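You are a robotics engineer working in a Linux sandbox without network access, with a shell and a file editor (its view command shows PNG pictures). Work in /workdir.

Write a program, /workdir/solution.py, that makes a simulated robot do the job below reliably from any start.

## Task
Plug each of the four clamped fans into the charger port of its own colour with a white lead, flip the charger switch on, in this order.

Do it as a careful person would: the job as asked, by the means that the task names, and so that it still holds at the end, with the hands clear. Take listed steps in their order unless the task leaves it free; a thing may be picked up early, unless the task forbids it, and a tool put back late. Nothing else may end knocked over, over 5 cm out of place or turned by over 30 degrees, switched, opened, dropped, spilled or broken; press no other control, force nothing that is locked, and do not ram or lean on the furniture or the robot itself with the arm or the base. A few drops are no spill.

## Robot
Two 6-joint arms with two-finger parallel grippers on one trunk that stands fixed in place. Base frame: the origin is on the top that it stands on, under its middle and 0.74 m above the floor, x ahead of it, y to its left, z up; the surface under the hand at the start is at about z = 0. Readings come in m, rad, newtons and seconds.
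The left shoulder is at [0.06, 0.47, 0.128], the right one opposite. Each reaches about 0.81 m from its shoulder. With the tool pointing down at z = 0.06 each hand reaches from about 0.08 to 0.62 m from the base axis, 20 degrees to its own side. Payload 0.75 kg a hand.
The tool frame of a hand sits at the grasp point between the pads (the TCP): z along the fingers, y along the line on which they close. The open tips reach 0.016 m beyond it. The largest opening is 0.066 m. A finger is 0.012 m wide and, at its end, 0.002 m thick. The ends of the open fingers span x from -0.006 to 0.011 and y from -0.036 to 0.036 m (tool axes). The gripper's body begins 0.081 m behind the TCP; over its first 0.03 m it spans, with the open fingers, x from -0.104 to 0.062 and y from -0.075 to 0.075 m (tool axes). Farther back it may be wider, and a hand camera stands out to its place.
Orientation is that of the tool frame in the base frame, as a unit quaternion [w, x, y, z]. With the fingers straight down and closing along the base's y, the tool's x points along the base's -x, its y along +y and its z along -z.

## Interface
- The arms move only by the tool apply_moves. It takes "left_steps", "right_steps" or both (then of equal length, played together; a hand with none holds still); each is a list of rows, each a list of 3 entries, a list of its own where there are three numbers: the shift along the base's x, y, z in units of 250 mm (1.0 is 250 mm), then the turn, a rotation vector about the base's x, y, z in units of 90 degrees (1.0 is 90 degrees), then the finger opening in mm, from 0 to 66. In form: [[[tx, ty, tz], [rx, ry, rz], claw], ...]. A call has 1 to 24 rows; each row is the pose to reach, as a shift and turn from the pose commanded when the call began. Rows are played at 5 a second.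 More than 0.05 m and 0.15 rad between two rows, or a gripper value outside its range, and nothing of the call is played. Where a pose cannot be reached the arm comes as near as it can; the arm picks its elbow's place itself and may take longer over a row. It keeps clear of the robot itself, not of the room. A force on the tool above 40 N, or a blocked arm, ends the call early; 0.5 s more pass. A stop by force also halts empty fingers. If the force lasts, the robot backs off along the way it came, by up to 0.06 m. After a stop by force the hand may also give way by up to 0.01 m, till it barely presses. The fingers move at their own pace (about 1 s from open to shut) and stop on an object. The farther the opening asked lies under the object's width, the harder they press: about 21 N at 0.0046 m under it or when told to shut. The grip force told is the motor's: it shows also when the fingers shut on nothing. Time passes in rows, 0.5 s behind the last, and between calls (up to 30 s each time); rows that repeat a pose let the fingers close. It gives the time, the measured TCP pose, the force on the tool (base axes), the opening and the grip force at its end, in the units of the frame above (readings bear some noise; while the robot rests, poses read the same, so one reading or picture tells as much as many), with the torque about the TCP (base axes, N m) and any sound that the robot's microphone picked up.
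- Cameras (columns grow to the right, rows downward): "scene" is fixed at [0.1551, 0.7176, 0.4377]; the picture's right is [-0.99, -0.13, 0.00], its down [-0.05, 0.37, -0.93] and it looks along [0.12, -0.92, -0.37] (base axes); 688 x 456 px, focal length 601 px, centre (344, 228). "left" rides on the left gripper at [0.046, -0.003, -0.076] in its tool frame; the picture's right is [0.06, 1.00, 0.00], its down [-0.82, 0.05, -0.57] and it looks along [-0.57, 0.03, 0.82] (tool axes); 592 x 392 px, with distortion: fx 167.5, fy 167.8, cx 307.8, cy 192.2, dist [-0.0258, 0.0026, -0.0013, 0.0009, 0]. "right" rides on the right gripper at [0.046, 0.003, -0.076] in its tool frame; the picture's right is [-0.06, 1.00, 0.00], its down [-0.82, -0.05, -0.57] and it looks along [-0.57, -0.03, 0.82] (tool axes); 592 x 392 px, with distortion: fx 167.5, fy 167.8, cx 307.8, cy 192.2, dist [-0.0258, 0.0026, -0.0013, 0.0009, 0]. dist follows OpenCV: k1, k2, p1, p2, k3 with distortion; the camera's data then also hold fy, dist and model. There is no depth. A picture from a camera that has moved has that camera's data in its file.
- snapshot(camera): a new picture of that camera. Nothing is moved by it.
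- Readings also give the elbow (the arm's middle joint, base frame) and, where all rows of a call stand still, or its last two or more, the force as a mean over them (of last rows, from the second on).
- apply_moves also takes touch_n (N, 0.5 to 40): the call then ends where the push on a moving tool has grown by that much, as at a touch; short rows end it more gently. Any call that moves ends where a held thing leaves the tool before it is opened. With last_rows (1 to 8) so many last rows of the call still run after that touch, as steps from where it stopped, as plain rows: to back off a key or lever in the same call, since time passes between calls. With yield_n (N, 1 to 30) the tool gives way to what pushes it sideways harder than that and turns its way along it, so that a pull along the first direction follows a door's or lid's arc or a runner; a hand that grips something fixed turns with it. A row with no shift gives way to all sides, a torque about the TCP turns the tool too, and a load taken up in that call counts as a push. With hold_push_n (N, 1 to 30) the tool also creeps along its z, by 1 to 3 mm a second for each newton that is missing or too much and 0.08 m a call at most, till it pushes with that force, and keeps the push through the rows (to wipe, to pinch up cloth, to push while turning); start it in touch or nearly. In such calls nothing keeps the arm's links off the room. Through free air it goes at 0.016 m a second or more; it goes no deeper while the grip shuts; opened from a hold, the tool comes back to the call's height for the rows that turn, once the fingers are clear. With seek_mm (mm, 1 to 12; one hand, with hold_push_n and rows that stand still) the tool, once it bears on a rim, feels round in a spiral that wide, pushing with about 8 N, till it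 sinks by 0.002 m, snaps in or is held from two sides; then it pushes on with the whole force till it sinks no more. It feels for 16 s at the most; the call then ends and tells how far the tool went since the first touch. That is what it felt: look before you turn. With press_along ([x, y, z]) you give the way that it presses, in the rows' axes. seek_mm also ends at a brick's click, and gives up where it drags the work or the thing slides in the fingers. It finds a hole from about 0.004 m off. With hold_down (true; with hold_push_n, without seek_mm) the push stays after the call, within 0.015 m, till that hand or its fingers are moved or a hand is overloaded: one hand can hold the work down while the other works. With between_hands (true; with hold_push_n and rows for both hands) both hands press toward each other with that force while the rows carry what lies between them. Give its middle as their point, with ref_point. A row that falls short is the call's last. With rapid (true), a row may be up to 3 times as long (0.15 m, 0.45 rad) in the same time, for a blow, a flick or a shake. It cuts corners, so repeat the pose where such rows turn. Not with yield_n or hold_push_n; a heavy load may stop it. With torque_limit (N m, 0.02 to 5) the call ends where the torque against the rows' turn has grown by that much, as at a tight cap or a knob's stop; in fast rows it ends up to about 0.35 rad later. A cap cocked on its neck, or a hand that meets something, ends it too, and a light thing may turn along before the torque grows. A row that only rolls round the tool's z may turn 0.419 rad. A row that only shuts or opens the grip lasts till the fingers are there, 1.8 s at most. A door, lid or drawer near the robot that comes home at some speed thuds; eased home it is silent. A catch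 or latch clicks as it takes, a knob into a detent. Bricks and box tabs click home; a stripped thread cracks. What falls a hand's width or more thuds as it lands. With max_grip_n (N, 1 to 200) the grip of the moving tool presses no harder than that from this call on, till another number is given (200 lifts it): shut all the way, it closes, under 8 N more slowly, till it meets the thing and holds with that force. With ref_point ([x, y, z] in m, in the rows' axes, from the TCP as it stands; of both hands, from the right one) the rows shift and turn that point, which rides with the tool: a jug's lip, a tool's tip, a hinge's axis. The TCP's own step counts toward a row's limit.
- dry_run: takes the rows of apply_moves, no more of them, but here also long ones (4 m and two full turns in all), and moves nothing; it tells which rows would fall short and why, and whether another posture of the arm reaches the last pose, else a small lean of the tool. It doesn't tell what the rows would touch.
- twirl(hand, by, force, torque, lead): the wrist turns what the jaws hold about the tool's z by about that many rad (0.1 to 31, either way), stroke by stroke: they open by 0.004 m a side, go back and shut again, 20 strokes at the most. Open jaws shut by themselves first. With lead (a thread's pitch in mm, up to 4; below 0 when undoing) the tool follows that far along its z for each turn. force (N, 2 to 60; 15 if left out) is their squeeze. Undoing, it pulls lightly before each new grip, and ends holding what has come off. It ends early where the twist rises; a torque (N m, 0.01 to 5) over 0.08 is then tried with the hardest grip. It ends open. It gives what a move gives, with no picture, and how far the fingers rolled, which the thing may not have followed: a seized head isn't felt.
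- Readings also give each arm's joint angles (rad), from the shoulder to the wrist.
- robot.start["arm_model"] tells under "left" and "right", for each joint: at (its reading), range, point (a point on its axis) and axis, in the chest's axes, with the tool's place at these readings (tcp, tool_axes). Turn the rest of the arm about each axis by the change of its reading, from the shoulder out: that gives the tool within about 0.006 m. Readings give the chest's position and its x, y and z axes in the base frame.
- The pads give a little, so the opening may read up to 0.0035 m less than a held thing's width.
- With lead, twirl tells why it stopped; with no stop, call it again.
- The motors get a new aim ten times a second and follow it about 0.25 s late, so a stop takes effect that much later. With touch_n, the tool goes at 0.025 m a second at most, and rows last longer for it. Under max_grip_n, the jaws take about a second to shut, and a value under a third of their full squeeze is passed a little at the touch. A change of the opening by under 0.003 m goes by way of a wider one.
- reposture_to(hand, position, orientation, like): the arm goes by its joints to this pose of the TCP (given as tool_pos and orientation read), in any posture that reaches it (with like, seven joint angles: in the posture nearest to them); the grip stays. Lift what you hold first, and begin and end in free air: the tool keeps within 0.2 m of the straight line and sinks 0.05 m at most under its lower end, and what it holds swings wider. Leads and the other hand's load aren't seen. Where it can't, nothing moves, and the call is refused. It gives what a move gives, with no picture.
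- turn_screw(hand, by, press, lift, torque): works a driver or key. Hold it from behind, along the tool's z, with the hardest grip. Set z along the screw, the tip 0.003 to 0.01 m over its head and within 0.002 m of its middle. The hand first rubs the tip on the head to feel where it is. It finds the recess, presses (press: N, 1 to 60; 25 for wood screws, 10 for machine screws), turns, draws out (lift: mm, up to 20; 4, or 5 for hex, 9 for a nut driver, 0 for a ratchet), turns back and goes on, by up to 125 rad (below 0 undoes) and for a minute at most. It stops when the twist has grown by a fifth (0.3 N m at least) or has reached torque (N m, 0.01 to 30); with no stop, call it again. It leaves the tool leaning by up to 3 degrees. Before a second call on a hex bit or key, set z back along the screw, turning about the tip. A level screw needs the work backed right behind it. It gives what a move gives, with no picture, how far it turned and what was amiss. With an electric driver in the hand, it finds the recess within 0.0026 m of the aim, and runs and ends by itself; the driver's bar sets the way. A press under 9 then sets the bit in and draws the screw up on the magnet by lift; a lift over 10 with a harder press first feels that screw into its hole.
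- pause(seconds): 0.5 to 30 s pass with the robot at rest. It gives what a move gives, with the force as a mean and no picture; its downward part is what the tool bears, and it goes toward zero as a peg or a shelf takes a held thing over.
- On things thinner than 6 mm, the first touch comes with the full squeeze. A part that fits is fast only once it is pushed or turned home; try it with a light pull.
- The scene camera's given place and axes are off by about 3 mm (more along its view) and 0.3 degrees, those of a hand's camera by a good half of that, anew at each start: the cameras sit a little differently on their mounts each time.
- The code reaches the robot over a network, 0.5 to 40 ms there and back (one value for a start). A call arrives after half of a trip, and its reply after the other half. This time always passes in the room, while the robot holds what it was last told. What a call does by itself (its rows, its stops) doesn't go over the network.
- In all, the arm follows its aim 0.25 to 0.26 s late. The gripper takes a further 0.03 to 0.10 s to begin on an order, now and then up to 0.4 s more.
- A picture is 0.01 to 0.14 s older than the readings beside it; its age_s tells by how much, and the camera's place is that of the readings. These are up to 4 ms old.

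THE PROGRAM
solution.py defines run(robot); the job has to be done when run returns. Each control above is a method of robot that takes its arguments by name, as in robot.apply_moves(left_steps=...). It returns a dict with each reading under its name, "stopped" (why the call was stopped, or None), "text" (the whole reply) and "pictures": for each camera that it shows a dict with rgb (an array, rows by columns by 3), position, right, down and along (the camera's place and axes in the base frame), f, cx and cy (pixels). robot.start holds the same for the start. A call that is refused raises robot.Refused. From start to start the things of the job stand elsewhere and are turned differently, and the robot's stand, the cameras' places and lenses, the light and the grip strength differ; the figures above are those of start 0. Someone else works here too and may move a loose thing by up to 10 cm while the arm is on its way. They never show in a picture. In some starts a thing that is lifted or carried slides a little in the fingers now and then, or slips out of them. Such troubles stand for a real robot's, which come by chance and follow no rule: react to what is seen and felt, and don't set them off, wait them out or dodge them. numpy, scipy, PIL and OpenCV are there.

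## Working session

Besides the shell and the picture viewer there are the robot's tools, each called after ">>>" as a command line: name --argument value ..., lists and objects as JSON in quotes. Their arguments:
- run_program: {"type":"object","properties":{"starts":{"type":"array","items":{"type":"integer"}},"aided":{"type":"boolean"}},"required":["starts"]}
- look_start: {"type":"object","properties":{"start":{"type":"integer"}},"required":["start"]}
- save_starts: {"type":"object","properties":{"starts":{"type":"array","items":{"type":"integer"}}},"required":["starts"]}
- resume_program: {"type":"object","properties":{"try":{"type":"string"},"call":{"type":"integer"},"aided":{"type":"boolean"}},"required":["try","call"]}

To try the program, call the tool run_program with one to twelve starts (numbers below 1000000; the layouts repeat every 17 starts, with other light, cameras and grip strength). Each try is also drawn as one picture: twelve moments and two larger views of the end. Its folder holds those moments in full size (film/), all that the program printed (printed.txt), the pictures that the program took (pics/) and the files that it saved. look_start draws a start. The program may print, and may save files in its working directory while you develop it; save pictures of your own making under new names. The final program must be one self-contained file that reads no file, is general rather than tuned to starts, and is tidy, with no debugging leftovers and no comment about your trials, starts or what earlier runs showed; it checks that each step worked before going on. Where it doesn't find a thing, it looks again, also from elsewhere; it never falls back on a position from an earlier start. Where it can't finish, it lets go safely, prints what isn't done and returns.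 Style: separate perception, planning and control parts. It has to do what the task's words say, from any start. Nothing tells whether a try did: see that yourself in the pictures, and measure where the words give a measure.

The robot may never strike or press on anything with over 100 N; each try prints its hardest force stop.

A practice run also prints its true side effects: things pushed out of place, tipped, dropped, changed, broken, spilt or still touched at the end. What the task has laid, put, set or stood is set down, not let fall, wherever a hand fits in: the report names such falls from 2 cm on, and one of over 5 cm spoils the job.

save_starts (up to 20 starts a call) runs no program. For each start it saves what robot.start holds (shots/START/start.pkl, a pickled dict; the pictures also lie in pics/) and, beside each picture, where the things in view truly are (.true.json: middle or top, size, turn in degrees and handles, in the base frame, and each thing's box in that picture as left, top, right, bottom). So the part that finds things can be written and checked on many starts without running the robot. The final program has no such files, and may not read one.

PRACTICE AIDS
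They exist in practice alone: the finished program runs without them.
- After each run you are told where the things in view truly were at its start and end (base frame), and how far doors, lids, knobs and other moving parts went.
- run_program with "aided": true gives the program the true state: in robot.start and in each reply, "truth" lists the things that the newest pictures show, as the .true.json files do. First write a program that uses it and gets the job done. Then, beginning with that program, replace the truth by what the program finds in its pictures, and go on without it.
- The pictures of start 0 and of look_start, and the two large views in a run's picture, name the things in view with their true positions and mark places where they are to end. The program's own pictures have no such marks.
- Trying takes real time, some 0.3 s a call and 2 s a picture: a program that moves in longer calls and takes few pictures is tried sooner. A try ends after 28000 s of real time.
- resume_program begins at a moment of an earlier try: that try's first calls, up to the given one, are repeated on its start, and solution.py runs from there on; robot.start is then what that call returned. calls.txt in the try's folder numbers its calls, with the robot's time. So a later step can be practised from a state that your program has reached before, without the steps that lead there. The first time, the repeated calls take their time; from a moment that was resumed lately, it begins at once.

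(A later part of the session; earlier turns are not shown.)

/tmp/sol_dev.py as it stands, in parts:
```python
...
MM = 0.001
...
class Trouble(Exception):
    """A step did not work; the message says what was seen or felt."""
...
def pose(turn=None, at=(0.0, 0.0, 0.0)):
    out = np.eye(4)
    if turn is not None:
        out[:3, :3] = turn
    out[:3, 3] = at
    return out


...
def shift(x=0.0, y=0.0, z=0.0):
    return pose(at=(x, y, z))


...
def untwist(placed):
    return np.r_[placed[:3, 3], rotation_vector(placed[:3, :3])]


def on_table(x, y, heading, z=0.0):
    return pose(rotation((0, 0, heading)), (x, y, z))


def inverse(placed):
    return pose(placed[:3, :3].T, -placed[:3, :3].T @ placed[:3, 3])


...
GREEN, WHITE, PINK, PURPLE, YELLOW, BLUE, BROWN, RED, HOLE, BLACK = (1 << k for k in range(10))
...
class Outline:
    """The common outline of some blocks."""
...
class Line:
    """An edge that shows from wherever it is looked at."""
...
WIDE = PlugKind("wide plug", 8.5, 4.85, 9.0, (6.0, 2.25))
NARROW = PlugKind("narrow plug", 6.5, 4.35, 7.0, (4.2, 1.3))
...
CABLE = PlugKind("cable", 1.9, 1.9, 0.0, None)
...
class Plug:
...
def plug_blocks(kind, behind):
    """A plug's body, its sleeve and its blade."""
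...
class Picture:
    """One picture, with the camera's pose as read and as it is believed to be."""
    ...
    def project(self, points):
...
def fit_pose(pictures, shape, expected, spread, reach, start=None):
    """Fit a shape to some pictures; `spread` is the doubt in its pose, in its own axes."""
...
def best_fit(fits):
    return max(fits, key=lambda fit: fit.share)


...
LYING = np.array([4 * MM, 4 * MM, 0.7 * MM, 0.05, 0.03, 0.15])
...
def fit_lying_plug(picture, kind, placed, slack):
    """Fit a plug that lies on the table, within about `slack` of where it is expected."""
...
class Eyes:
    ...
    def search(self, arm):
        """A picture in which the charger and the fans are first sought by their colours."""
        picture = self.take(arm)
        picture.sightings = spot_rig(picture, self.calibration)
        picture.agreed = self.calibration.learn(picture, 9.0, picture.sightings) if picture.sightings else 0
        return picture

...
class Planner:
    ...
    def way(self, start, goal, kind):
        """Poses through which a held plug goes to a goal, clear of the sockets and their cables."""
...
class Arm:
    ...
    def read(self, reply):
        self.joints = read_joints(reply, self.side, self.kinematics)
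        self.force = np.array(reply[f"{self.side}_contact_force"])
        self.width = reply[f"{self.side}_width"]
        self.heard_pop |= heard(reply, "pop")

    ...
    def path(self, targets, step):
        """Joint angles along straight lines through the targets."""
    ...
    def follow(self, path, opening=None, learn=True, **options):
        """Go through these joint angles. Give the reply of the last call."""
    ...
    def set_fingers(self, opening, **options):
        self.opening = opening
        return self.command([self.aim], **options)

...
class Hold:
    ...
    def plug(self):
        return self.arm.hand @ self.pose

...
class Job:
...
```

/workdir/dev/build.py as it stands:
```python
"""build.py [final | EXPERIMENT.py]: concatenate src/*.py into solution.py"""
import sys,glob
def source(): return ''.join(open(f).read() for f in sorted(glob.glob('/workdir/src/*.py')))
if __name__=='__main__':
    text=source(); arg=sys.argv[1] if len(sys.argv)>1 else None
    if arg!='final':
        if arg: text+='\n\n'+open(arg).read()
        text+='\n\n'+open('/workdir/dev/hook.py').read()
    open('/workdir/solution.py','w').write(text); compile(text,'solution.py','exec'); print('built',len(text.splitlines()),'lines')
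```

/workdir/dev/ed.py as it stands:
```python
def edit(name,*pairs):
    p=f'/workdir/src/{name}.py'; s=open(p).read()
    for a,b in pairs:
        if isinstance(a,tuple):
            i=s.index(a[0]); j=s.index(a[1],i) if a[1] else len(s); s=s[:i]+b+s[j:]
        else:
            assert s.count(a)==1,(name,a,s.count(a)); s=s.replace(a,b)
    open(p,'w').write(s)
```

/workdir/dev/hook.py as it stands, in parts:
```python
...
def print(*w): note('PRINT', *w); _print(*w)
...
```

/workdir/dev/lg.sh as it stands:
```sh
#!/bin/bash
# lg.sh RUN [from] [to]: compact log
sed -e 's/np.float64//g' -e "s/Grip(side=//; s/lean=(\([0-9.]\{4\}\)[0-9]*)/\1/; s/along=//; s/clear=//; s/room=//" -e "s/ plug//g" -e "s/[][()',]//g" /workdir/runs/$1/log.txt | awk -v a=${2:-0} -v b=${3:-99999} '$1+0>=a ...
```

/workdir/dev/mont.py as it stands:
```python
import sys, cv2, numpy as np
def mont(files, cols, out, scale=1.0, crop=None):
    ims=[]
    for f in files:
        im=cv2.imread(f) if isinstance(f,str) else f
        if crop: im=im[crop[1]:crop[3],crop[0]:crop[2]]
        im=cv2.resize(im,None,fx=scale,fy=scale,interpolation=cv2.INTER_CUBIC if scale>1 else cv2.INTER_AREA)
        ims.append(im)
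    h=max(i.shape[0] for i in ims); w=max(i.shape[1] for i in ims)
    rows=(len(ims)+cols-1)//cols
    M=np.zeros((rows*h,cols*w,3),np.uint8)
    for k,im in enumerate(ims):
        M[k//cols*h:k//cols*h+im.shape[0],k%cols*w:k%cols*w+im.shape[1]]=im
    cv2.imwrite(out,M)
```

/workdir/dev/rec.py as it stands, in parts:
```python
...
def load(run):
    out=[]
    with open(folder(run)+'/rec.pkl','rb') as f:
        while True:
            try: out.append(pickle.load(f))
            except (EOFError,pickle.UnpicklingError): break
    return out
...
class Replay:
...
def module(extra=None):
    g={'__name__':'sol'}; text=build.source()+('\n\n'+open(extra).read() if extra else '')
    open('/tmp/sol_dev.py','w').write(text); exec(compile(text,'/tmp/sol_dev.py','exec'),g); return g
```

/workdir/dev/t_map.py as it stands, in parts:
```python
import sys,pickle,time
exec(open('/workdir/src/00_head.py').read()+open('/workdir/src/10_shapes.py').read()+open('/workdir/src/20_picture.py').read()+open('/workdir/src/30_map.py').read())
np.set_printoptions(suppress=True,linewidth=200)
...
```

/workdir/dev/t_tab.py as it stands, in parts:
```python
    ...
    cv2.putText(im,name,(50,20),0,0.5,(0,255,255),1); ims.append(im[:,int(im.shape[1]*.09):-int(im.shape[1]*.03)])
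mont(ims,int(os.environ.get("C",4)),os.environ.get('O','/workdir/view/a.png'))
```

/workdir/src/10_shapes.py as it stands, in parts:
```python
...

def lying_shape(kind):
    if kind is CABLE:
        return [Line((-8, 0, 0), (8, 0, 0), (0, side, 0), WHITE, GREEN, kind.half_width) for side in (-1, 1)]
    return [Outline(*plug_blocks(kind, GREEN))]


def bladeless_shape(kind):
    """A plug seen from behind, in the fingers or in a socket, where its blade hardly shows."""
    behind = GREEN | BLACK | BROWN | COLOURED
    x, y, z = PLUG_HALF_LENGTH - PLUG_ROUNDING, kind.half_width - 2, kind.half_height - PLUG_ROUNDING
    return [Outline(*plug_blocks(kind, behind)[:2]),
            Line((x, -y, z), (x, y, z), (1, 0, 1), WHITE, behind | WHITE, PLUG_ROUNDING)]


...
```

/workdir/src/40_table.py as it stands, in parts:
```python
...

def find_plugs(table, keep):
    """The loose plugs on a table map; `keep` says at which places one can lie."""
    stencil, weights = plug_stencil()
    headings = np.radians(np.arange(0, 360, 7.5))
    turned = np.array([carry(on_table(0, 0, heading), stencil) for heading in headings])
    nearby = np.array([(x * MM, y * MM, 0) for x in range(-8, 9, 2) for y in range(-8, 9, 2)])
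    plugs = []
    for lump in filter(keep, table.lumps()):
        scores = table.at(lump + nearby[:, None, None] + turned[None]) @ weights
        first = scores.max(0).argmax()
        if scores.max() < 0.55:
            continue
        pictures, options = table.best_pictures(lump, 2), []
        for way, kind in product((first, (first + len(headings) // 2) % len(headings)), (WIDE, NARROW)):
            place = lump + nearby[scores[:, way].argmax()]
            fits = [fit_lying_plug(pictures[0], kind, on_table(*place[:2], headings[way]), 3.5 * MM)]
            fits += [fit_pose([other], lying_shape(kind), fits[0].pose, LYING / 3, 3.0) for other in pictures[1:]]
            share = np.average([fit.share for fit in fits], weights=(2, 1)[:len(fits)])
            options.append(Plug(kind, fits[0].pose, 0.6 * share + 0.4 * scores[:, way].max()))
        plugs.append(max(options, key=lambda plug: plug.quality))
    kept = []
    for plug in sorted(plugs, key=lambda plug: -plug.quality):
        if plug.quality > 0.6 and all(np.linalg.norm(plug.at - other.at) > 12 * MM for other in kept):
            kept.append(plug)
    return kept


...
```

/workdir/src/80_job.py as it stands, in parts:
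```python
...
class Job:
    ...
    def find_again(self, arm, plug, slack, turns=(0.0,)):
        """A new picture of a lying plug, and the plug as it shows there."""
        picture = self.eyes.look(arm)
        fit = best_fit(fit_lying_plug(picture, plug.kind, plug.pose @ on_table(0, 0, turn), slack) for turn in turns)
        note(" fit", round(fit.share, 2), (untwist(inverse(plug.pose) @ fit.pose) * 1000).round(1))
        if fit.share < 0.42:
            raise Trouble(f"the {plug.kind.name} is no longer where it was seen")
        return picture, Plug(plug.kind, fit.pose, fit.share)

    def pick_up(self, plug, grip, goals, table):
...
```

```bash
cd /workdir; cat dev/rec.py; cat dev/tab.py; cat dev/grab.py; cat exp/resume.py; ls exp
```

```text
"""load recordings / replay them"""
import pickle,cv2,numpy as np,sys,glob
sys.path.insert(0,'/workdir/dev')
import build
np.set_printoptions(suppress=True,linewidth=200)
def folder(run):
    return run if run.startswith('/') else glob.glob(f'/workdir/runs/{run}')[0]
def load(run):
    out=[]
    with open(folder(run)+'/rec.pkl','rb') as f:
        while True:
            try: out.append(pickle.load(f))
            except (EOFError,pickle.UnpicklingError): break
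    return out
def thaw(r):
    r=dict(r)
    if r.get('pictures'): r['pictures']={k:dict(v,rgb=cv2.imdecode(v['rgb'],1)) for k,v in r['pictures'].items()}
    return r
class End(BaseException): pass
class Replay:
    class Refused(Exception): pass
    def __init__(s,run,stop=None):
        s.rec=load(run); s.start=s.last=thaw(s.rec[0][2]); s.n=0; s.stop=stop or len(s.rec)-1
    def __getattr__(s,name):
        def call(**kw):
            if s.n>=s.stop: raise End('end')
            s.n+=1; nm,k,r=s.rec[s.n]
            if nm!=name: raise End(f'diverged at {s.n}: {nm} vs {name}')
            if 'refused' in r: raise s.Refused(r['refused'])
            s.last=thaw(r); return s.last
        return call
def module(extra=None):
    g={'__name__':'sol'}; text=build.source()+('\n\n'+open(extra).read() if extra else '')
    open('/tmp/sol_dev.py','w').write(text); exec(compile(text,'/tmp/sol_dev.py','exec'),g); return g
"""restore a grabbed survey"""
import sys,os; sys.path.insert(0,'/workdir/dev')
from rec import *
from mont import mont
g=module(); globals().update({k:v for k,v in g.items() if not k.startswith('__')})
def restore(name):
    s=pickle.load(open(f'/workdir/tables/{name}.pkl','rb')); st=s['start']
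    chest=pose(nearest_rotation(np.array(st['chest axes']).T),st['chest position'])
    c=Calibration({side:Kinematics(st['arm_model'][side],chest) for side in SIDES}); c.state=s['state']; c.ports=s['ports']; c.mounts=s['mounts']
    pics=[]
    for d in s['pics']:
        p=Picture(dict(rgb=cv2.imdecode(d['rgb'],1),right=(1,0,0),down=(0,1,0),along=(0,0,1),position=(0,0,0),f=d['focal'][0],fy=d['focal'][1],cx=d['centre'][0],cy=d['centre'][1],dist=d['dist']),np.ones(3))
        p.pose,p.hand,p.opening,p.side=d['pose'],d['hand'],d['opening'],d['side']; pics.append(p)
    K={'wide':WIDE,'narrow':NARROW,'wide plug':WIDE,'narrow plug':NARROW}
    leads=[Lead({K[k]:v for k,v in l['places'].items()},{K[k]:Plug(K[k],*v) for k,v in l['plugs'].items()},{K[k]:Plug(K[k],c.seat(l['colour'],K[k])) for k in l['seated']},colour=l['colour']) for l in s['leads']]
    eyes=Eyes.__new__(Eyes); eyes.calibration=c
    return eyes,pics,leads,Planner(c,leads)
def canvas(table,sc=1.5):
    im=np.zeros(table.seen.shape+(3,),np.float32)
    for k,p in enumerate(table.pictures): im=np.where((table.source==k)[...,None],p.sample(p.image,table.points,cv2.INTER_LINEAR),im)
    im=np.ascontiguousarray(np.clip(im*table.seen[...,None],0,255).astype(np.uint8)[::-1,::-1,::-1]); H,W=im.shape[:2]
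    im=cv2.resize(im,None,fx=sc,fy=sc,interpolation=cv2.INTER_CUBIC)
    def px(p):
        c=(np.asarray(p)[...,:2]-table.low)/table.CELL; return np.round(np.stack([W-1-c[...,1]+.5,H-1-c[...,0]+.5],-1)*sc).astype(np.int32)
    def box(T,col,w=8,l=13): cv2.polylines(im,[px(carry(T,np.array([(-l,-w,0),(l,-w,0),(l+8,0,0),(l,w,0),(-l,w,0)])*MM))],True,col,1,cv2.LINE_AA)
    return im,px,box
"""grab.py RUN...: replay runs with the sources in SRC (default src) and pickle each survey's state -> /tmp/tables/RUN_N.pkl"""
import sys,os,copy; sys.path.insert(0,'/workdir/dev')
import glob,build
src=os.environ.get('SRC','/workdir/src')
build.source=lambda: ''.join(open(f).read() for f in sorted(glob.glob(src+'/*.py')))
from rec import *
os.makedirs('/workdir/tables',exist_ok=True)
for run in sys.argv[1:]:
    g=module(); rb=Replay(run); read=g['Eyes'].read_table
    def read2(s,pictures,leads):
        c=s.calibration
        state=dict(n=rb.n,state=c.state.copy(),ports=c.ports,mounts=dict(c.mounts),start={k:v for k,v in rb.rec[0][2].items() if k!='pictures'},
          pics=[dict(rgb=cv2.imencode('.png',np.clip(p.image,0,255).astype(np.uint8))[1],pose=p.pose,hand=p.hand,opening=p.opening,side=p.side,focal=p.focal,centre=p.centre,dist=p.distortion) for p in pictures],
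          leads=[dict(places={k.name:v for k,v in l.places.items()},plugs={k.name:(p.pose,p.quality) for k,p in l.plugs.items()},seated=[k.name for k in l.seated],colour=l.colour) for l in leads])
        pickle.dump(state,open(f'/workdir/tables/{run}_{rb.n:03d}.pkl','wb')); return read(s,pictures,leads)
    g['Eyes'].read_table=read2
    try: g['run'](rb)
    except End as e: print(run,e)
import os, re, pickle, glob
def run(robot):
    k = re.search(r'start(\d+)', os.getcwd()).group(1)
    first = pickle.load(open(sorted(glob.glob(f'/workdir/runs/*_start{k}/rec.pkl'), key=os.path.getsize)[-1], 'rb'))[2]
    first['pictures'] = {c: dict(v, rgb=cv2.imdecode(v['rgb'], 1)) for c, v in first['pictures'].items()}
    robot.start = first
    job = Job(robot); now = robot.pause(seconds=0.5)
    for arm in job.arms.values():
        arm.read(now); arm.aim = arm.joints - arm.play.offsets(np.zeros(6))
    job.find_rig()
    pictures = job.take_views(job.planner.rig_views((0.2, 0.0), SIDES))
    for lead, colour in zip(job.leads, COLOURS):
        for kind in KINDS:
            if job.eyes.shows_seated(pictures, colour, kind):
                lead.seated.add(kind); lead.colour = colour; lead.places[kind] = job.calibration.seat(colour, kind)[:3, 3]
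    print([(l.colour, len(l.seated)) for l in job.leads])
    job.ROUNDS = ROUNDS
    try: job.connect_fans()
    except Trouble as t: print('Stopped', t)
    job.clear_hands()
ROUNDS = 3
common.py
e1.py
e2.py
e3.py
resume.py
survey.py
```

```bash
cd /workdir; export OMP_NUM_THREADS=1 OPENBLAS_NUM_THREADS=1; cat > dev/grab_fit.py <<'EOF'
"""grab_fit.py RUN...: replay and pickle each find_again's picture and expected pose -> tables/fits_RUN.pkl"""
import sys,os; sys.path.insert(0,'/workdir/dev')
import glob,build
src=os.environ.get('SRC','/workdir/src')
build.source=lambda: ''.join(open(f).read() for f in sorted(glob.glob(src+'/*.py')))
from rec import *
for run in sys.argv[1:]:
    g=module(); rb=Replay(run); out=[]; old=g['Job'].find_again
    def fa(s,arm,plug,slack,turns=(0.0,)):
        look=s.eyes.look
        def l2(*a,**k):
            p=look(*a,**k)
            out.append(dict(n=rb.n,rgb=cv2.imencode('.png',np.clip(p.image,0,255).astype(np.uint8))[1],pose=p.pose,hand=p.hand,opening=p.opening,focal=p.focal,centre=p.centre,dist=p.distortion,kind=plug.kind.name,plug=plug.pose,slack=slack,turns=turns)); return p
        s.eyes.look=l2
        try: return old(s,arm,plug,slack,turns)
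        finally: del s.eyes.look
    g['Job'].find_again=fa
    try: g['run'](rb)
    except End as e: print(run,e)
    pickle.dump(out,open(f'/workdir/tables/fits_{run}.pkl','wb')); print(run,len(out))
EOF
(SRC=/workdir/bak/src_017 python dev/grab_fit.py 017_start35 017_start49 017_start40 &  SRC=/workdir/bak/src_017 python dev/grab_fit.py 017_start43 017_start38; wait); grep -h " fit " runs/01[67]*/log.txt | awk '{print $3}' | sort -n | awk '{a[NR]=$1} END{print NR; for(i=1;i<=30;i++) printf "%s ", a[i]; print ""; print a[int(NR*0.1)],a[int(NR*0.5)]}'
```

```text
Trying again: the wide plug is no longer where it was seen
All four fans are connected and the charger is on.
017_start35 19
All four fans are connected and the charger is on.
017_start49 18
All four fans are connected and the charger is on.
017_start40 20
Trying again: the fingers don't come down to the table
All four fans are connected and the charger is on.
017_start43 24
All four fans are connected and the charger is on.
017_start38 20
409
0.0 0.0 0.0 0.0 0.33 0.38 0.4 0.42 0.43 0.44 0.45 0.46 0.46 0.47 0.47 0.48 0.48 0.49 0.5 0.5 0.5 0.5 0.51 0.51 0.52 0.53 0.54 0.58 0.59 0.64 
0.7 0.91
```

```bash
cd /workdir; export OMP_NUM_THREADS=1 OPENBLAS_NUM_THREADS=1; ls tables/fits_*; cat > dev/t_glare.py <<'EOF'
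import sys,glob; sys.path.insert(0,'/workdir/dev')
from tab import *
K={k.name:k for k in (WIDE,NARROW,CABLE)}
def lenient(kind):
    b=GREEN|WHITE
    if kind is CABLE: return [Line((-8,0,0),(8,0,0),(0,side,0),WHITE,b,kind.half_width) for side in (-1,1)]
    return [Outline(*plug_blocks(kind,b))]
ims=[]
for f in sorted(glob.glob('/workdir/tables/fits_*.pkl')):
    for d in pickle.load(open(f,'rb')):
        p=Picture(dict(rgb=cv2.imdecode(d['rgb'],1),right=(1,0,0),down=(0,1,0),along=(0,0,1),position=(0,0,0),f=d['focal'][0],fy=d['focal'][1],cx=d['centre'][0],cy=d['centre'][1],dist=d['dist']),np.ones(3)); p.pose,p.hand,p.opening=d['pose'],d['hand'],d['opening']
        kind=K[d['kind']]
        def both(T):
            fit=best_fit(fit_lying_plug(p,kind,T@on_table(0,0,t),d['slack']) for t in d['turns'])
            l=fit_pose([p],lenient(kind),fit.pose,LYING/3,2.0); return fit,l
        fit,l=both(d['plug'])
        neg=[both(d['plug']@T) for T in (shift(y=0.02),shift(y=-0.02),shift(x=-0.03),shift(x=0.03),on_table(0,0,0.8))]
        print(f[-19:-4],d['n'],kind.name[:6],'%.2f %.2f'%(fit.share,l.share),(untwist(inverse(fit.pose)@l.pose)*1000)[[0,1,5]].round(1),' neg',' '.join('%.2f/%.2f'%(a.share,b.share) for a,b in neg)) if fit.share<0.8 or max(b.share for a,b in neg)>0.55 else None
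        if fit.share<0.7:
            c=p.project(fit.pose[:3,3]).astype(int); im=np.clip(p.image,0,255).astype(np.uint8)[max(c[1]-45,0):c[1]+45,c[0]-45:c[0]+45,::-1]
            im=cv2.resize(im,(270,270),interpolation=cv2.INTER_CUBIC); cv2.putText(im,f"{f[-6:-4]} {d['n']} {fit.share:.2f} {l.share:.2f}",(3,15),0,0.5,(0,255,255),1); ims.append(im)
mont(ims,4,'/workdir/view/a.png')
EOF
python dev/t_glare.py
```

```text
tables/fits_017_start35.pkl
tables/fits_017_start38.pkl
tables/fits_017_start40.pkl
tables/fits_017_start43.pkl
tables/fits_017_start49.pkl
its_017_start35 43 cable 0.75 0.76 [-0.  0.  2.]  neg 0.00/0.00 0.00/0.00 0.00/0.00 0.00/0.00 0.26/0.36
its_017_start35 46 cable 0.69 0.68 [ 0.   0.  -2.6]  neg 0.00/0.00 0.00/0.00 0.00/0.00 0.00/0.00 0.09/0.16
its_017_start35 160 narrow 0.71 0.68 [ 0.1  0.  -0.6]  neg 0.02/0.02 0.02/0.02 0.08/0.14 0.05/0.06 0.07/0.16
its_017_start35 202 wide p 0.72 0.72 [ 0.  -0.   0.3]  neg 0.00/0.00 0.02/0.02 0.07/0.09 0.06/0.06 0.09/0.12
its_017_start35 275 wide p 0.44 0.77 [ 0.1 -0.3  8.7]  neg 0.00/0.00 0.14/0.32 0.11/0.23 0.21/0.25 0.12/0.21
its_017_start35 288 wide p 0.48 0.74 [ 0.1 -0.2  9.5]  neg 0.00/0.00 0.16/0.21 0.12/0.15 0.20/0.24 0.14/0.23
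its_017_start35 291 wide p 0.45 0.51 [ 0.  -0.   0.2]  neg 0.03/0.03 0.03/0.03 0.08/0.16 0.13/0.20 0.08/0.21
its_017_start38 45 cable 0.79 0.79 [-0.   0.   1.2]  neg 0.04/0.04 0.00/0.00 0.00/0.00 0.13/0.20 0.08/0.16
its_017_start38 117 wide p 0.79 0.80 [-0.   0.  -0.1]  neg 0.02/0.02 0.00/0.00 0.05/0.15 0.14/0.26 0.14/0.26
its_017_start38 372 cable 0.87 0.87 [-0.  -0.   0.9]  neg 0.00/0.00 0.00/0.00 0.85/0.86 0.78/0.90 0.11/0.15
its_017_start38 375 cable 0.86 0.86 [-0.   0.   1.6]  neg 0.00/0.00 0.00/0.00 0.80/0.81 0.33/0.43 0.08/0.13
its_017_start40 46 cable 0.76 0.77 [-0.   0.1  7.4]  neg 0.00/0.00 0.00/0.00 0.00/0.00 0.00/0.00 0.08/0.11
its_017_start40 117 wide p 0.75 0.75 [-0.  0. -0.]  neg 0.00/0.00 0.00/0.00 0.14/0.14 0.06/0.06 0.10/0.13
its_017_start43 43 cable 0.96 0.96 [-0.   0.  -0.1]  neg 0.40/0.46 0.00/0.00 0.13/0.11 0.53/0.74 0.10/0.12
its_017_start43 76 narrow 0.76 0.76 [-0.  -0.   0.1]  neg 0.00/0.00 0.04/0.04 0.08/0.17 0.05/0.05 0.07/0.21
its_017_start43 172 cable 0.95 0.95 [-0.   0.  -0.2]  neg 0.00/0.00 0.00/0.00 0.70/0.80 0.20/0.14 0.08/0.11
its_017_start43 175 cable 0.85 0.85 [-0.   0.   0.4]  neg 0.00/0.00 0.00/0.00 0.69/0.80 0.09/0.19 0.08/0.08
its_017_start43 206 narrow 0.67 0.67 [ 0.  -0.  -0.1]  neg 0.02/0.02 0.02/0.02 0.08/0.14 0.06/0.04 0.05/0.13
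its_017_start43 342 cable 0.98 0.98 [ 0.  -0.  -0.1]  neg 0.00/0.00 0.00/0.00 0.98/0.98 0.88/0.90 0.10/0.19
its_017_start43 345 cable 0.95 0.95 [-0.  -0.  -0.4]  neg 0.00/0.00 0.00/0.00 0.96/0.96 0.49/0.85 0.08/0.14
its_017_start43 490 narrow 0.73 0.78 [ 0.  -0.   5.1]  neg 0.08/0.10 0.07/0.10 0.27/0.33 0.09/0.09 0.07/0.11
its_017_start43 493 narrow 0.43 0.46 [-0.  -0.   1.3]  neg 0.06/0.05 0.04/0.02 0.23/0.31 0.06/0.08 0.06/0.12
its_017_start49 43 cable 0.91 0.91 [ 0.  -0.   1.4]  neg 0.00/0.00 0.00/0.00 0.08/0.10 0.99/0.99 0.12/0.23
its_017_start49 46 cable 0.87 0.87 [-0.  -0.   1.1]  neg 0.00/0.00 0.00/0.00 0.00/0.00 0.80/0.93 0.10/0.13
its_017_start49 76 narrow 0.77 0.77 [-0.   0.   1.3]  neg 0.03/0.03 0.02/0.03 0.07/0.14 0.02/0.02 0.07/0.14
its_017_start49 296 wide p 0.72 0.73 [ 0. -0.  1.]  neg 0.17/0.25 0.05/0.30 0.12/0.15 0.11/0.11 0.11/0.14
its_017_start49 299 wide p 0.68 0.70 [-0.1 -0.   1. ]  neg 0.03/0.10 0.00/0.15 0.07/0.23 0.10/0.13 0.09/0.18
its_017_start49 341 narrow 0.77 0.77 [-0. -0.  0.]  neg 0.00/0.00 0.03/0.03 0.07/0.18 0.04/0.11 0.09/0.15
```

View /workdir/view/a.png

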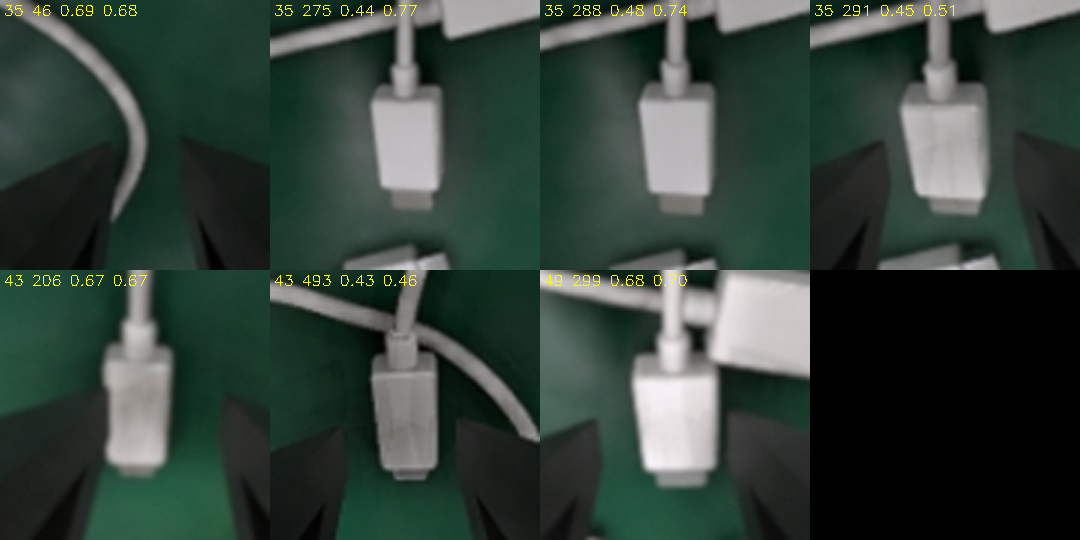

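```bash
cd /workdir; export OMP_NUM_THREADS=1 OPENBLAS_NUM_THREADS=1; sed -i 's#l=fit_pose(\[p\],lenient(kind),fit.pose,LYING/3,2.0)#l=fit_pose([p],lenient(kind),fit.pose,(1.5*MM,1*MM,2*MM,0.08,0.15,0.05),3.0)#' dev/t_glare.py; python dev/t_glare.py | grep -v cable
```

```text
its_017_start35 160 narrow 0.71 0.84 [-0.2 -0.  -2. ]  neg 0.02/0.02 0.02/0.02 0.08/0.14 0.05/0.08 0.07/0.13
its_017_start35 202 wide p 0.72 0.74 [-0.2 -0.  -0.4]  neg 0.00/0.00 0.02/0.02 0.07/0.15 0.06/0.06 0.09/0.14
its_017_start35 275 wide p 0.44 0.87 [ 0.1 -0.2  1.2]  neg 0.00/0.00 0.14/0.34 0.11/0.23 0.21/0.27 0.12/0.18
its_017_start35 288 wide p 0.48 0.86 [ 0.  -0.1  8. ]  neg 0.00/0.00 0.16/0.25 0.12/0.14 0.20/0.21 0.14/0.23
its_017_start35 291 wide p 0.45 0.72 [-0.3 -0.2  8.7]  neg 0.03/0.03 0.03/0.03 0.08/0.25 0.13/0.21 0.08/0.16
its_017_start38 117 wide p 0.79 0.84 [-0.7 -0.  -4.6]  neg 0.02/0.02 0.00/0.00 0.05/0.18 0.14/0.31 0.14/0.27
its_017_start40 117 wide p 0.75 0.76 [-0.3 -0.   0.9]  neg 0.00/0.00 0.00/0.00 0.14/0.17 0.06/0.06 0.10/0.14
its_017_start43 76 narrow 0.76 0.78 [-0.1 -0.   0.9]  neg 0.00/0.00 0.04/0.04 0.08/0.17 0.05/0.07 0.07/0.21
its_017_start43 206 narrow 0.67 0.69 [-0.5 -0.  -2.4]  neg 0.02/0.00 0.02/0.02 0.08/0.15 0.06/0.05 0.05/0.12
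its_017_start43 490 narrow 0.73 0.75 [0.1 0.  1.5]  neg 0.08/0.09 0.07/0.09 0.27/0.31 0.09/0.09 0.07/0.13
its_017_start43 493 narrow 0.43 0.52 [ 0.4  0.  -4.8]  neg 0.06/0.05 0.04/0.02 0.23/0.28 0.06/0.07 0.06/0.12
its_017_start49 76 narrow 0.77 0.84 [-1.   0.1  4.1]  neg 0.03/0.03 0.02/0.02 0.07/0.16 0.02/0.02 0.07/0.13
its_017_start49 296 wide p 0.72 0.90 [ 0.2  0.  -3.2]  neg 0.17/0.26 0.05/0.30 0.12/0.16 0.11/0.11 0.11/0.16
its_017_start49 299 wide p 0.68 0.91 [ 0.5 -0.   7.5]  neg 0.03/0.09 0.00/0.15 0.07/0.25 0.10/0.15 0.09/0.19
its_017_start49 341 narrow 0.77 0.79 [-0.6  0.   3.3]  neg 0.00/0.00 0.03/0.02 0.07/0.18 0.04/0.14 0.09/0.18
```

```bash
cd /workdir; export OMP_NUM_THREADS=1 OPENBLAS_NUM_THREADS=1; cat > /tmp/e3.py <<'EOF'
import sys; sys.path.insert(0,'/workdir/dev')
from ed import edit
edit('10_shapes',(('def lying_shape(','def bladeless_shape'),
'''def lying_shape(kind, ground=GREEN):
    if kind is CABLE:
        return [Line((-8, 0, 0), (8, 0, 0), (0, side, 0), WHITE, ground, kind.half_width) for side in (-1, 1)]
    return [Outline(*plug_blocks(kind, ground))]


'''))
edit('40_table',('def find_plugs(table, keep):',
'''def shows_lying(picture, plug):
    """Whether a plug shows at its place, be it on glare or with its tail up on another cable."""
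    spread = (1.5 * MM, 1 * MM, 2 * MM, 0.08, 0.15, 0.05)
    return fit_pose([picture], lying_shape(plug.kind, GREEN | WHITE), plug.pose, spread, 3.0).share > 0.42


def find_plugs(table, keep):'''))
edit('80_job',('''        if fit.share < 0.42:
            raise Trouble(f"the {plug.kind.name} is no longer where it was seen")
        return picture, Plug(plug.kind, fit.pose, fit.share)
''','''        plug = Plug(plug.kind, fit.pose, fit.share)
        if not shows_lying(picture, plug):
            raise Trouble(f"the {plug.kind.name} is no longer where it was seen")
        return picture, plug
'''))
EOF
python /tmp/e3.py; cat > exp/drops.py <<'EOF'
# practice only: lets the plug fall at a random point of some carries
import os as _os, re as _re
_rng = np.random.default_rng(int(_re.search(r'start(\d+)', _os.getcwd()).group(1)))
_carry_to, _drops = Job.carry_to, [0]
def _faulty(self, hold, goal):
    if hold.kind is CABLE or _drops[0] >= 4 or _rng.random() > 0.4:
        return _carry_to(self, hold, goal)
    _drops[0] += 1
    path = hold.arm.path(list(map(hold.hand_for, self.planner.way(hold.plug, goal, hold.kind))), 0.018)
    k = int(_rng.integers(2, len(path) + 1))
    hold.arm.follow(path[:k]); hold.arm.set_fingers(26.0); hold.arm.set_fingers(0.0)
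    print('TEST DROP', hold.kind.name, hold.plug[:3, 3].round(3))
    raise Trouble('test drop')
Job.carry_to = _faulty
EOF
python dev/build.py exp/drops.py; cp -r src bak/src_018
```

```text
built 2297 lines
```

>>> run_program --starts '[68,70,72,75,77,81]' --aided true

```text
start 68: the program ran to its end; ended at 1011 s after 605 calls; force stops 0; side effects: none; picture: runs/018_start68/film.png
truly, at the start (base frame, m): charging lead middle [0.244, 0.113, 0.002]; wide plug middle [0.351, 0.098, 0.005], turned -74.0 degrees; narrow plug middle [0.325, 0.184, 0.005], turned -74.0 degrees; charging lead middle [0.21, -0.088, 0.002]; wide plug middle [0.304, -0.143, 0.005], turned -96.0 degrees; narrow plug middle [0.312, -0.053, 0.005], turned -96.0 degrees; charging lead middle [0.313, -0.236, 0.002]; wide plug middle [0.384, -0.154, 0.005], turned -65.0 degrees; narrow plug middle [0.421, -0.236, 0.005], turned -65.0 degrees; charging lead middle [0.243, -0.387, 0.002]; wide plug middle [0.317, -0.307, 0.005], turned -67.0 degrees; narrow plug middle [0.35, -0.391, 0.005], turned -67.0 degrees; charger switch middle [0.503, -0.143, 0.064], turned to -0.0 degrees (shut 0.0, open 24.0); blue key middle [0.353, 0.35, 0.006], turned -90.0 degrees; control board middle [0.263, 0.345, 0.032], turned -90.0 degrees; corner cap middle [0.41, 0.385, 0.006], turned -90.0 degrees
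truly, at the end (base frame, m): charging lead middle [0.356, 0.057, 0.029]; wide plug middle [0.435, -0.06, 0.034], turned -88.0 degrees; narrow plug middle [0.435, 0.175, 0.049], turned -90.0 degrees; charging lead middle [0.347, -0.008, 0.02]; wide plug middle [0.436, -0.1, 0.033], turned -90.0 degrees; narrow plug middle [0.434, 0.08, 0.049], turned -89.0 degrees; charging lead middle [0.355, -0.129, 0.022]; wide plug middle [0.436, -0.017, 0.033], turned -90.0 degrees; narrow plug middle [0.435, -0.239, 0.049], turned -90.0 degrees; charging lead middle [0.348, -0.239, 0.023]; wide plug middle [0.436, -0.143, 0.033], turned -89.0 degrees; narrow plug middle [0.435, -0.335, 0.049], turned -90.0 degrees; charger switch middle [0.504, -0.143, 0.064], turned to 24.0 degrees (shut 0.0, open 24.0); control board middle [0.263, 0.345, 0.032], turned -90.0 degrees; orange cell middle [0.263, 0.435, 0.014], turned -90.0 degrees; orange cell middle [0.263, 0.48, 0.014], turned -90.0 degrees
truly, parts that move: charger switch turns from 0 (shut) to 24 (open) degrees: -0 at the start, -0 to 24 on the way, 24 at the end; way bar (green end pushed in: it drives in; red: o slides from -5 (shut) to 5 (open) mm: 5 at the start, 5 to 5 on the way, 5 at the end
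TEST DROP wide plug [0.366 0.028 0.055]
Trying again: test drop
Trying again: the wide plug can't be taken where it lies now
Trying again: the wide plug can't be taken where it lies now
TEST DROP wide plug [ 0.368 -0.014  0.05 ]
Trying again: test drop
TEST DROP wide plug [0.338 0.002 0.037]
Trying again: test drop
All four fans are connected and the charger is on.
calls 605 real s 1124 cpu 259

start 70: the program ran to its end; ended at 987 s after 605 calls; force stops 0; side effects: none; picture: runs/018_start70/film.png
truly, at the start (base frame, m): charging lead middle [0.329, 0.256, 0.002]; wide plug middle [0.397, 0.172, 0.005], turned -117.0 degrees; narrow plug middle [0.437, 0.253, 0.005], turned -117.0 degrees; charging lead middle [0.238, -0.066, 0.002]; wide plug middle [0.308, -0.148, 0.005], turned -116.0 degrees; narrow plug middle [0.346, -0.066, 0.005], turned -117.0 degrees; charging lead middle [0.296, -0.109, 0.003]; wide plug middle [0.405, -0.121, 0.005], turned -121.0 degrees; narrow plug middle [0.356, -0.197, 0.005], turned -120.0 degrees; charging lead middle [0.33, -0.398, 0.002]; wide plug middle [0.388, -0.306, 0.005], turned -57.0 degrees; narrow plug middle [0.436, -0.383, 0.005], turned -57.0 degrees; charger switch middle [0.503, -0.143, 0.064], turned to -0.0 degrees (shut 0.0, open 24.0); control board middle [0.263, 0.345, 0.032], turned -90.0 degrees; blue key middle [0.353, 0.35, 0.006], turned -90.0 degrees; orange key middle [0.353, 0.4, 0.006], turned -90.0 degrees
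truly, at the end (base frame, m): charging lead middle [0.355, 0.059, 0.027]; wide plug middle [0.436, -0.058, 0.033], turned -90.0 degrees; narrow plug middle [0.435, 0.175, 0.049], turned -89.0 degrees; charging lead middle [0.347, -0.009, 0.021]; wide plug middle [0.436, -0.1, 0.033], turned -90.0 degrees; narrow plug middle [0.434, 0.08, 0.049], turned -89.0 degrees; charging lead middle [0.355, -0.129, 0.02]; wide plug middle [0.436, -0.017, 0.033], turned -88.0 degrees; narrow plug middle [0.435, -0.239, 0.049], turned -90.0 degrees; charging lead middle [0.348, -0.239, 0.023]; wide plug middle [0.436, -0.143, 0.033], turned -90.0 degrees; narrow plug middle [0.435, -0.335, 0.049], turned -90.0 degrees; charger switch middle [0.504, -0.143, 0.064], turned to 24.0 degrees (shut 0.0, open 24.0); control board middle [0.263, 0.345, 0.032], turned -90.0 degrees; blue key middle [0.353, 0.35, 0.006], turned -90.0 degrees; orange key middle [0.353, 0.4, 0.006], turned -90.0 degrees
truly, parts that move: charger switch turns from 0 (shut) to 24 (open) degrees: -0 at the start, -0 to 24 on the way, 24 at the end; way bar (green end pushed in: it drives in; red: o slides from -5 (shut) to 5 (open) mm: 5 at the start, 5 to 5 on the way, 5 at the end
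TEST DROP narrow plug [ 0.349 -0.051  0.049]
Trying again: test drop
TEST DROP narrow plug [0.364 0.057 0.056]
Trying again: test drop
TEST DROP narrow plug [ 0.4   -0.359  0.056]
Trying again: test drop
TEST DROP wide plug [0.398 0.17  0.012]
Trying again: test drop
All four fans are connected and the charger is on.
calls 605 real s 1102 cpu 224

start 72: the program ran to its end; ended at 946 s after 596 calls; force stops 0; side effects: none; picture: runs/018_start72/film.png
truly, at the start (base frame, m): charging lead middle [0.22, 0.088, 0.002]; wide plug middle [0.323, 0.058, 0.005], turned -83.0 degrees; narrow plug middle [0.312, 0.148, 0.005], turned -84.0 degrees; charging lead middle [0.277, 0.077, 0.003]; wide plug middle [0.346, -0.007, 0.005], turned -113.0 degrees; narrow plug middle [0.385, 0.076, 0.005], turned -119.0 degrees; charging lead middle [0.285, -0.083, 0.002]; wide plug middle [0.392, -0.062, 0.005], turned -103.0 degrees; narrow plug middle [0.37, -0.149, 0.005], turned -103.0 degrees; charging lead middle [0.258, -0.309, 0.002]; wide plug middle [0.324, -0.222, 0.005], turned -61.0 degrees; narrow plug middle [0.366, -0.302, 0.005], turned -61.0 degrees; charger switch middle [0.503, -0.093, 0.064], turned to -0.0 degrees (shut 0.0, open 24.0); control board middle [0.263, 0.395, 0.032], turned -90.0 degrees; blue key middle [0.353, 0.4, 0.006], turned -90.0 degrees; corner cap middle [0.41, 0.435, 0.006], turned -90.0 degrees
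truly, at the end (base frame, m): charging lead middle [0.357, 0.109, 0.023]; wide plug middle [0.436, -0.009, 0.033], turned -91.0 degrees; narrow plug middle [0.435, 0.225, 0.049], turned -90.0 degrees; charging lead middle [0.348, 0.044, 0.022]; wide plug middle [0.436, -0.051, 0.033], turned -90.0 degrees; narrow plug middle [0.435, 0.13, 0.05], turned -90.0 degrees; charging lead middle [0.356, -0.079, 0.02]; wide plug middle [0.436, 0.033, 0.033], turned -90.0 degrees; narrow plug middle [0.435, -0.19, 0.049], turned -90.0 degrees; charging lead middle [0.348, -0.189, 0.022]; wide plug middle [0.436, -0.093, 0.033], turned -90.0 degrees; narrow plug middle [0.435, -0.285, 0.049], turned -90.0 degrees; charger switch middle [0.504, -0.093, 0.064], turned to 24.0 degrees (shut 0.0, open 24.0); blue key middle [0.353, 0.4, 0.006], turned -90.0 degrees; electric cross screwdriver middle [0.492, 0.493, 0.159], turned -90.0 degrees; corner cap middle [0.41, 0.435, 0.006], turned -90.0 degrees
truly, parts that move: charger switch turns from 0 (shut) to 24 (open) degrees: -0 at the start, -0 to 24 on the way, 24 at the end; way bar (green end pushed in: it drives in; red: o slides from -5 (shut) to 5 (open) mm: 5 at the start, 5 to 5 on the way, 5 at the end; electric cross screwdriver shaft turns from 0 (shut) to 360 (open) degrees: 0 at the start, 0 to 0 on the way, 0 at the end
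TEST DROP wide plug [ 0.359 -0.046  0.053]
Trying again: test drop
TEST DROP wide plug [ 0.372 -0.04   0.058]
Trying again: test drop
TEST DROP narrow plug [ 0.367 -0.301  0.059]
Trying again: test drop
TEST DROP narrow plug [0.345 0.199 0.054]
Trying again: test drop
All four fans are connected and the charger is on.
calls 596 real s 1069 cpu 205

start 75: the program ran to its end; ended at 772 s after 491 calls; force stops 0; side effects: none; picture: runs/018_start75/film.png
truly, at the start (base frame, m): charging lead middle [0.232, 0.195, 0.002]; wide plug middle [0.34, 0.206, 0.005], turned -60.0 degrees; narrow plug middle [0.294, 0.283, 0.005], turned -60.0 degrees; charging lead middle [0.255, 0.054, 0.002]; wide plug middle [0.363, 0.039, 0.005], turned -73.0 degrees; narrow plug middle [0.336, 0.125, 0.005], turned -73.0 degrees; charging lead middle [0.227, -0.109, 0.002]; wide plug middle [0.325, -0.062, 0.005], turned -89.0 degrees; narrow plug middle [0.326, -0.152, 0.005], turned -89.0 degrees; charging lead middle [0.236, -0.29, 0.002]; wide plug middle [0.302, -0.204, 0.005], turned -61.0 degrees; narrow plug middle [0.344, -0.283, 0.005], turned -61.0 degrees; charger switch middle [0.453, -0.093, 0.064], turned to -0.0 degrees (shut 0.0, open 24.0); blue key middle [0.303, 0.4, 0.006], turned -90.0 degrees; control board middle [0.213, 0.395, 0.032], turned -90.0 degrees; corner cap middle [0.36, 0.435, 0.006], turned -90.0 degrees
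truly, at the end (base frame, m): charging lead middle [0.306, 0.108, 0.027]; wide plug middle [0.386, -0.009, 0.033], turned -91.0 degrees; narrow plug middle [0.385, 0.225, 0.049], turned -89.0 degrees; charging lead middle [0.297, 0.041, 0.02]; wide plug middle [0.386, -0.05, 0.033], turned -90.0 degrees; narrow plug middle [0.385, 0.13, 0.049], turned -90.0 degrees; charging lead middle [0.305, -0.079, 0.023]; wide plug middle [0.386, 0.033, 0.033], turned -90.0 degrees; narrow plug middle [0.385, -0.189, 0.049], turned -90.0 degrees; charging lead middle [0.298, -0.189, 0.023]; wide plug middle [0.386, -0.092, 0.033], turned -90.0 degrees; narrow plug middle [0.385, -0.285, 0.049], turned -90.0 degrees; charger switch middle [0.454, -0.093, 0.064], turned to 24.0 degrees (shut 0.0, open 24.0); control board middle [0.213, 0.395, 0.032], turned -90.0 degrees; electric cross screwdriver middle [0.442, 0.493, 0.159], turned -90.0 degrees; orange cell middle [0.213, 0.485, 0.014], turned -90.0 degrees
truly, parts that move: charger switch turns from 0 (shut) to 24 (open) degrees: -0 at the start, -0 to 24 on the way, 24 at the end; way bar (green end pushed in: it drives in; red: o slides from -5 (shut) to 5 (open) mm: 5 at the start, 5 to 5 on the way, 5 at the end
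TEST DROP narrow plug [ 0.347 -0.282  0.028]
Trying again: test drop
TEST DROP wide plug [ 0.304 -0.204  0.044]
Trying again: test drop
All four fans are connected and the charger is on.
calls 491 real s 893 cpu 151

start 77: the program ran to its end; ended at 1142 s after 697 calls; force stops 0; side effects: none; picture: runs/018_start77/film.png
truly, at the start (base frame, m): charging lead middle [0.224, 0.079, 0.003]; wide plug middle [0.319, 0.026, 0.005], turned -95.0 degrees; narrow plug middle [0.325, 0.115, 0.005], turned -95.0 degrees; charging lead middle [0.293, 0.039, 0.002]; wide plug middle [0.381, -0.025, 0.005], turned -101.0 degrees; narrow plug middle [0.397, 0.064, 0.005], turned -101.0 degrees; charging lead middle [0.267, -0.206, 0.003]; wide plug middle [0.349, -0.139, 0.005], turned -79.0 degrees; narrow plug middle [0.377, -0.227, 0.005], turned -77.0 degrees; charging lead middle [0.253, -0.222, 0.002]; wide plug middle [0.352, -0.179, 0.005], turned -86.0 degrees; narrow plug middle [0.35, -0.269, 0.005], turned -91.0 degrees; charger switch middle [0.503, -0.143, 0.064], turned to -0.0 degrees (shut 0.0, open 24.0); blue key middle [0.353, 0.35, 0.006], turned -90.0 degrees; control board middle [0.263, 0.345, 0.032], turned -90.0 degrees; corner cap middle [0.41, 0.385, 0.006], turned -90.0 degrees
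truly, at the end (base frame, m): charging lead middle [0.357, 0.059, 0.024]; wide plug middle [0.436, -0.058, 0.034], turned -90.0 degrees; narrow plug middle [0.435, 0.175, 0.049], turned -89.0 degrees; charging lead middle [0.347, -0.009, 0.021]; wide plug middle [0.436, -0.1, 0.033], turned -90.0 degrees; narrow plug middle [0.435, 0.08, 0.049], turned -90.0 degrees; charging lead middle [0.355, -0.13, 0.021]; wide plug middle [0.436, -0.017, 0.032], turned -89.0 degrees; narrow plug middle [0.435, -0.24, 0.049], turned -90.0 degrees; charging lead middle [0.349, -0.239, 0.021]; wide plug middle [0.436, -0.142, 0.033], turned -90.0 degrees; narrow plug middle [0.435, -0.335, 0.049], turned -90.0 degrees; charger switch middle [0.504, -0.143, 0.064], turned to 24.0 degrees (shut 0.0, open 24.0); control board middle [0.263, 0.345, 0.032], turned -90.0 degrees; orange cell middle [0.263, 0.435, 0.014], turned -90.0 degrees; orange cell middle [0.263, 0.48, 0.014], turned -90.0 degrees
truly, parts that move: charger switch turns from 0 (shut) to 24 (open) degrees: -0 at the start, -0 to 24 on the way, 24 at the end; way bar (green end pushed in: it drives in; red: o slides from -5 (shut) to 5 (open) mm: 5 at the start, 5 to 5 on the way, 5 at the end
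TEST DROP narrow plug [0.402 0.071 0.045]
Trying again: test drop
TEST DROP narrow plug [0.402 0.069 0.04 ]
Trying again: test drop
TEST DROP narrow plug [0.404 0.069 0.028]
Trying again: test drop
TEST DROP narrow plug [0.386 0.166 0.052]
Trying again: test drop
All four fans are connected and the charger is on.
calls 697 real s 1303 cpu 291

start 81: the program ran to its end; ended at 980 s after 601 calls; force stops 0; side effects: none; picture: runs/018_start81/film.png
truly, at the start (base frame, m): charging lead middle [0.219, 0.068, 0.002]; wide plug middle [0.323, 0.035, 0.005], turned -83.0 degrees; narrow plug middle [0.311, 0.125, 0.005], turned -83.0 degrees; charging lead middle [0.308, -0.096, 0.002]; wide plug middle [0.398, -0.156, 0.005], turned -99.0 degrees; narrow plug middle [0.412, -0.067, 0.005], turned -99.0 degrees; charging lead middle [0.29, -0.221, 0.002]; wide plug middle [0.398, -0.208, 0.005], turned -108.0 degrees; narrow plug middle [0.37, -0.293, 0.005], turned -108.0 degrees; charging lead middle [0.264, -0.476, 0.002]; wide plug middle [0.348, -0.407, 0.005], turned -75.0 degrees; narrow plug middle [0.37, -0.494, 0.005], turned -75.0 degrees; charger switch middle [0.503, -0.243, 0.064], turned to -0.0 degrees (shut 0.0, open 24.0); cross screwdriver middle [0.493, 0.426, 0.101], turned -90.0 degrees; electric cross screwdriver middle [0.492, 0.343, 0.159], turned -90.0 degrees; way bar (green end pushed in: it drives in; red: o middle [0.487, 0.343, 0.108], slid to 0.005 (shut -0.005, open 0.005)
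truly, at the end (base frame, m): charging lead middle [0.356, -0.041, 0.027]; wide plug middle [0.436, -0.158, 0.033], turned -90.0 degrees; narrow plug middle [0.435, 0.075, 0.049], turned -90.0 degrees; charging lead middle [0.347, -0.109, 0.02]; wide plug middle [0.436, -0.201, 0.033], turned -90.0 degrees; narrow plug middle [0.435, -0.02, 0.049], turned -89.0 degrees; charging lead middle [0.356, -0.227, 0.02]; wide plug middle [0.436, -0.117, 0.032], turned -89.0 degrees; narrow plug middle [0.435, -0.339, 0.049], turned -90.0 degrees; charging lead middle [0.349, -0.339, 0.021]; wide plug middle [0.436, -0.243, 0.033], turned -90.0 degrees; narrow plug middle [0.435, -0.435, 0.049], turned -90.0 degrees; charger switch middle [0.504, -0.243, 0.064], turned to 24.0 degrees (shut 0.0, open 24.0); orange cell middle [0.263, 0.38, 0.014], turned -90.0 degrees; orange cell middle [0.263, 0.335, 0.014], turned -90.0 degrees; control board middle [0.263, 0.245, 0.032], turned -90.0 degrees
truly, parts that move: charger switch turns from 0 (shut) to 24 (open) degrees: -0 at the start, -0 to 24 on the way, 24 at the end; way bar (green end pushed in: it drives in; red: o slides from -5 (shut) to 5 (open) mm: 5 at the start, 5 to 5 on the way, 5 at the end
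TEST DROP wide plug [ 0.364 -0.134  0.052]
Trying again: test drop
TEST DROP wide plug [ 0.4   -0.158  0.043]
Trying again: test drop
TEST DROP wide plug [ 0.398 -0.16   0.04 ]
Trying again: test drop
All four fans are connected and the charger is on.
calls 601 real s 1129 cpu 215
```

```bash
cd /workdir; grep -n "PRINT" runs/018_start68/log.txt | cut -c1-100; a=$(grep "can't be taken" runs/018_start68/log.txt | head -1 | cut -d' ' -f1); W=170 dev/lg.sh 018_start68 $((a-18)) $((a+75))
```

```text
162:312 PRINT TEST DROP wide plug [0.366 0.028 0.055]
163:312 PRINT Trying again: test drop
200:391 PRINT Trying again: the wide plug can't be taken where it lies now
211:416 PRINT Trying again: the wide plug can't be taken where it lies now
228:452 PRINT TEST DROP wide plug [ 0.368 -0.014  0.05 ]
229:452 PRINT Trying again: test drop
260:535 PRINT TEST DROP wide plug [0.338 0.002 0.037]
261:535 PRINT Trying again: test drop
300:605 PRINT All four fans are connected and the charger is on.
301:605 PRINT calls 605 real s 1124 cpu 259
375 joins 5
375 survey purple narrow {w: 0.371 0.032 -9 0.91} yellow narrow wide {} blue narrow wide {} pink narrow wide {}
375 option purple wide 11.4 cable True
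375 order purple -2.0
388 joins 4
388 survey purple narrow {w: 0.371 0.032 -7 0.94} yellow narrow wide {} blue narrow wide {} pink narrow wide {}
388 option purple wide 0.6 wide False
388 order purple -6.3
388 STEP purple wide wide 0.371 0.032 0.005 right 0.61 -3 1.3 4.5 None {}
391 fit 0.68 0.1 -0.3 0.9 3. -38.2 -3122.6
391 PRINT Trying again: the wide cant be taken where it lies now
401 joins 4
401 survey purple narrow {w: 0.371 0.032 -8 0.93} yellow narrow wide {} blue narrow wide {} pink narrow wide {}
401 option purple wide 11.4 cable True
401 order purple -0.4
414 joins 3
414 survey purple narrow {w: 0.371 0.032 -7 0.94} yellow narrow wide {} blue narrow wide {} pink narrow wide {}
414 option purple wide 0.6 wide False
414 order purple -4.8
414 STEP purple wide wide 0.371 0.032 0.005 right 0.61 -3 1.3 4.5 None {}
416 fit 0.68 0.2 -0.2 0.7 -14.4 -34.6 -3122.6
416 PRINT Trying again: the wide cant be taken where it lies now
426 joins 4
426 survey purple narrow {w: 0.371 0.032 -9 0.92} yellow narrow wide {} blue narrow wide {} pink narrow wide {}
426 option purple wide 11.2 cable True
426 order purple 1.0
439 joins 3
439 survey purple narrow {w: 0.371 0.032 -7 0.95} yellow narrow wide {} blue narrow wide {} pink narrow wide {}
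439 option purple wide 0.6 wide False
439 order purple -3.3
439 STEP purple wide wide 0.371 0.032 0.005 right 0.61 -3 1.3 4.5 None {}
441 fit 0.71 -2. -0.2 0.5 -13.5 16.6 23.2
441 grip 0.53 right 0.48 -3 1.3 4.5
444 fit 0.53 -3.9 -0.2 0.2 -17.5 -23.5 -1.6
447 down 1. 1.2 0.7 1.3 3.6 1.8
448 shut 0.0159 -0.4 -1.8 2.9
449 held 0.68 3.2 0.2 -41.9 52
449 slid 0.68 3.2 -0.2 0.2 3.3 -41.9 1.2
452 PRINT TEST DROP wide 0.368 -0.014 0.05 
452 PRINT Trying again: test drop
464 joins 5
464 survey purple narrow {w: 0.373 -0.015 -43 0.7} yellow narrow wide {} blue narrow wide {} pink narrow wide {}
464 option purple wide 12.5 wide False
464 order purple 3.0
```

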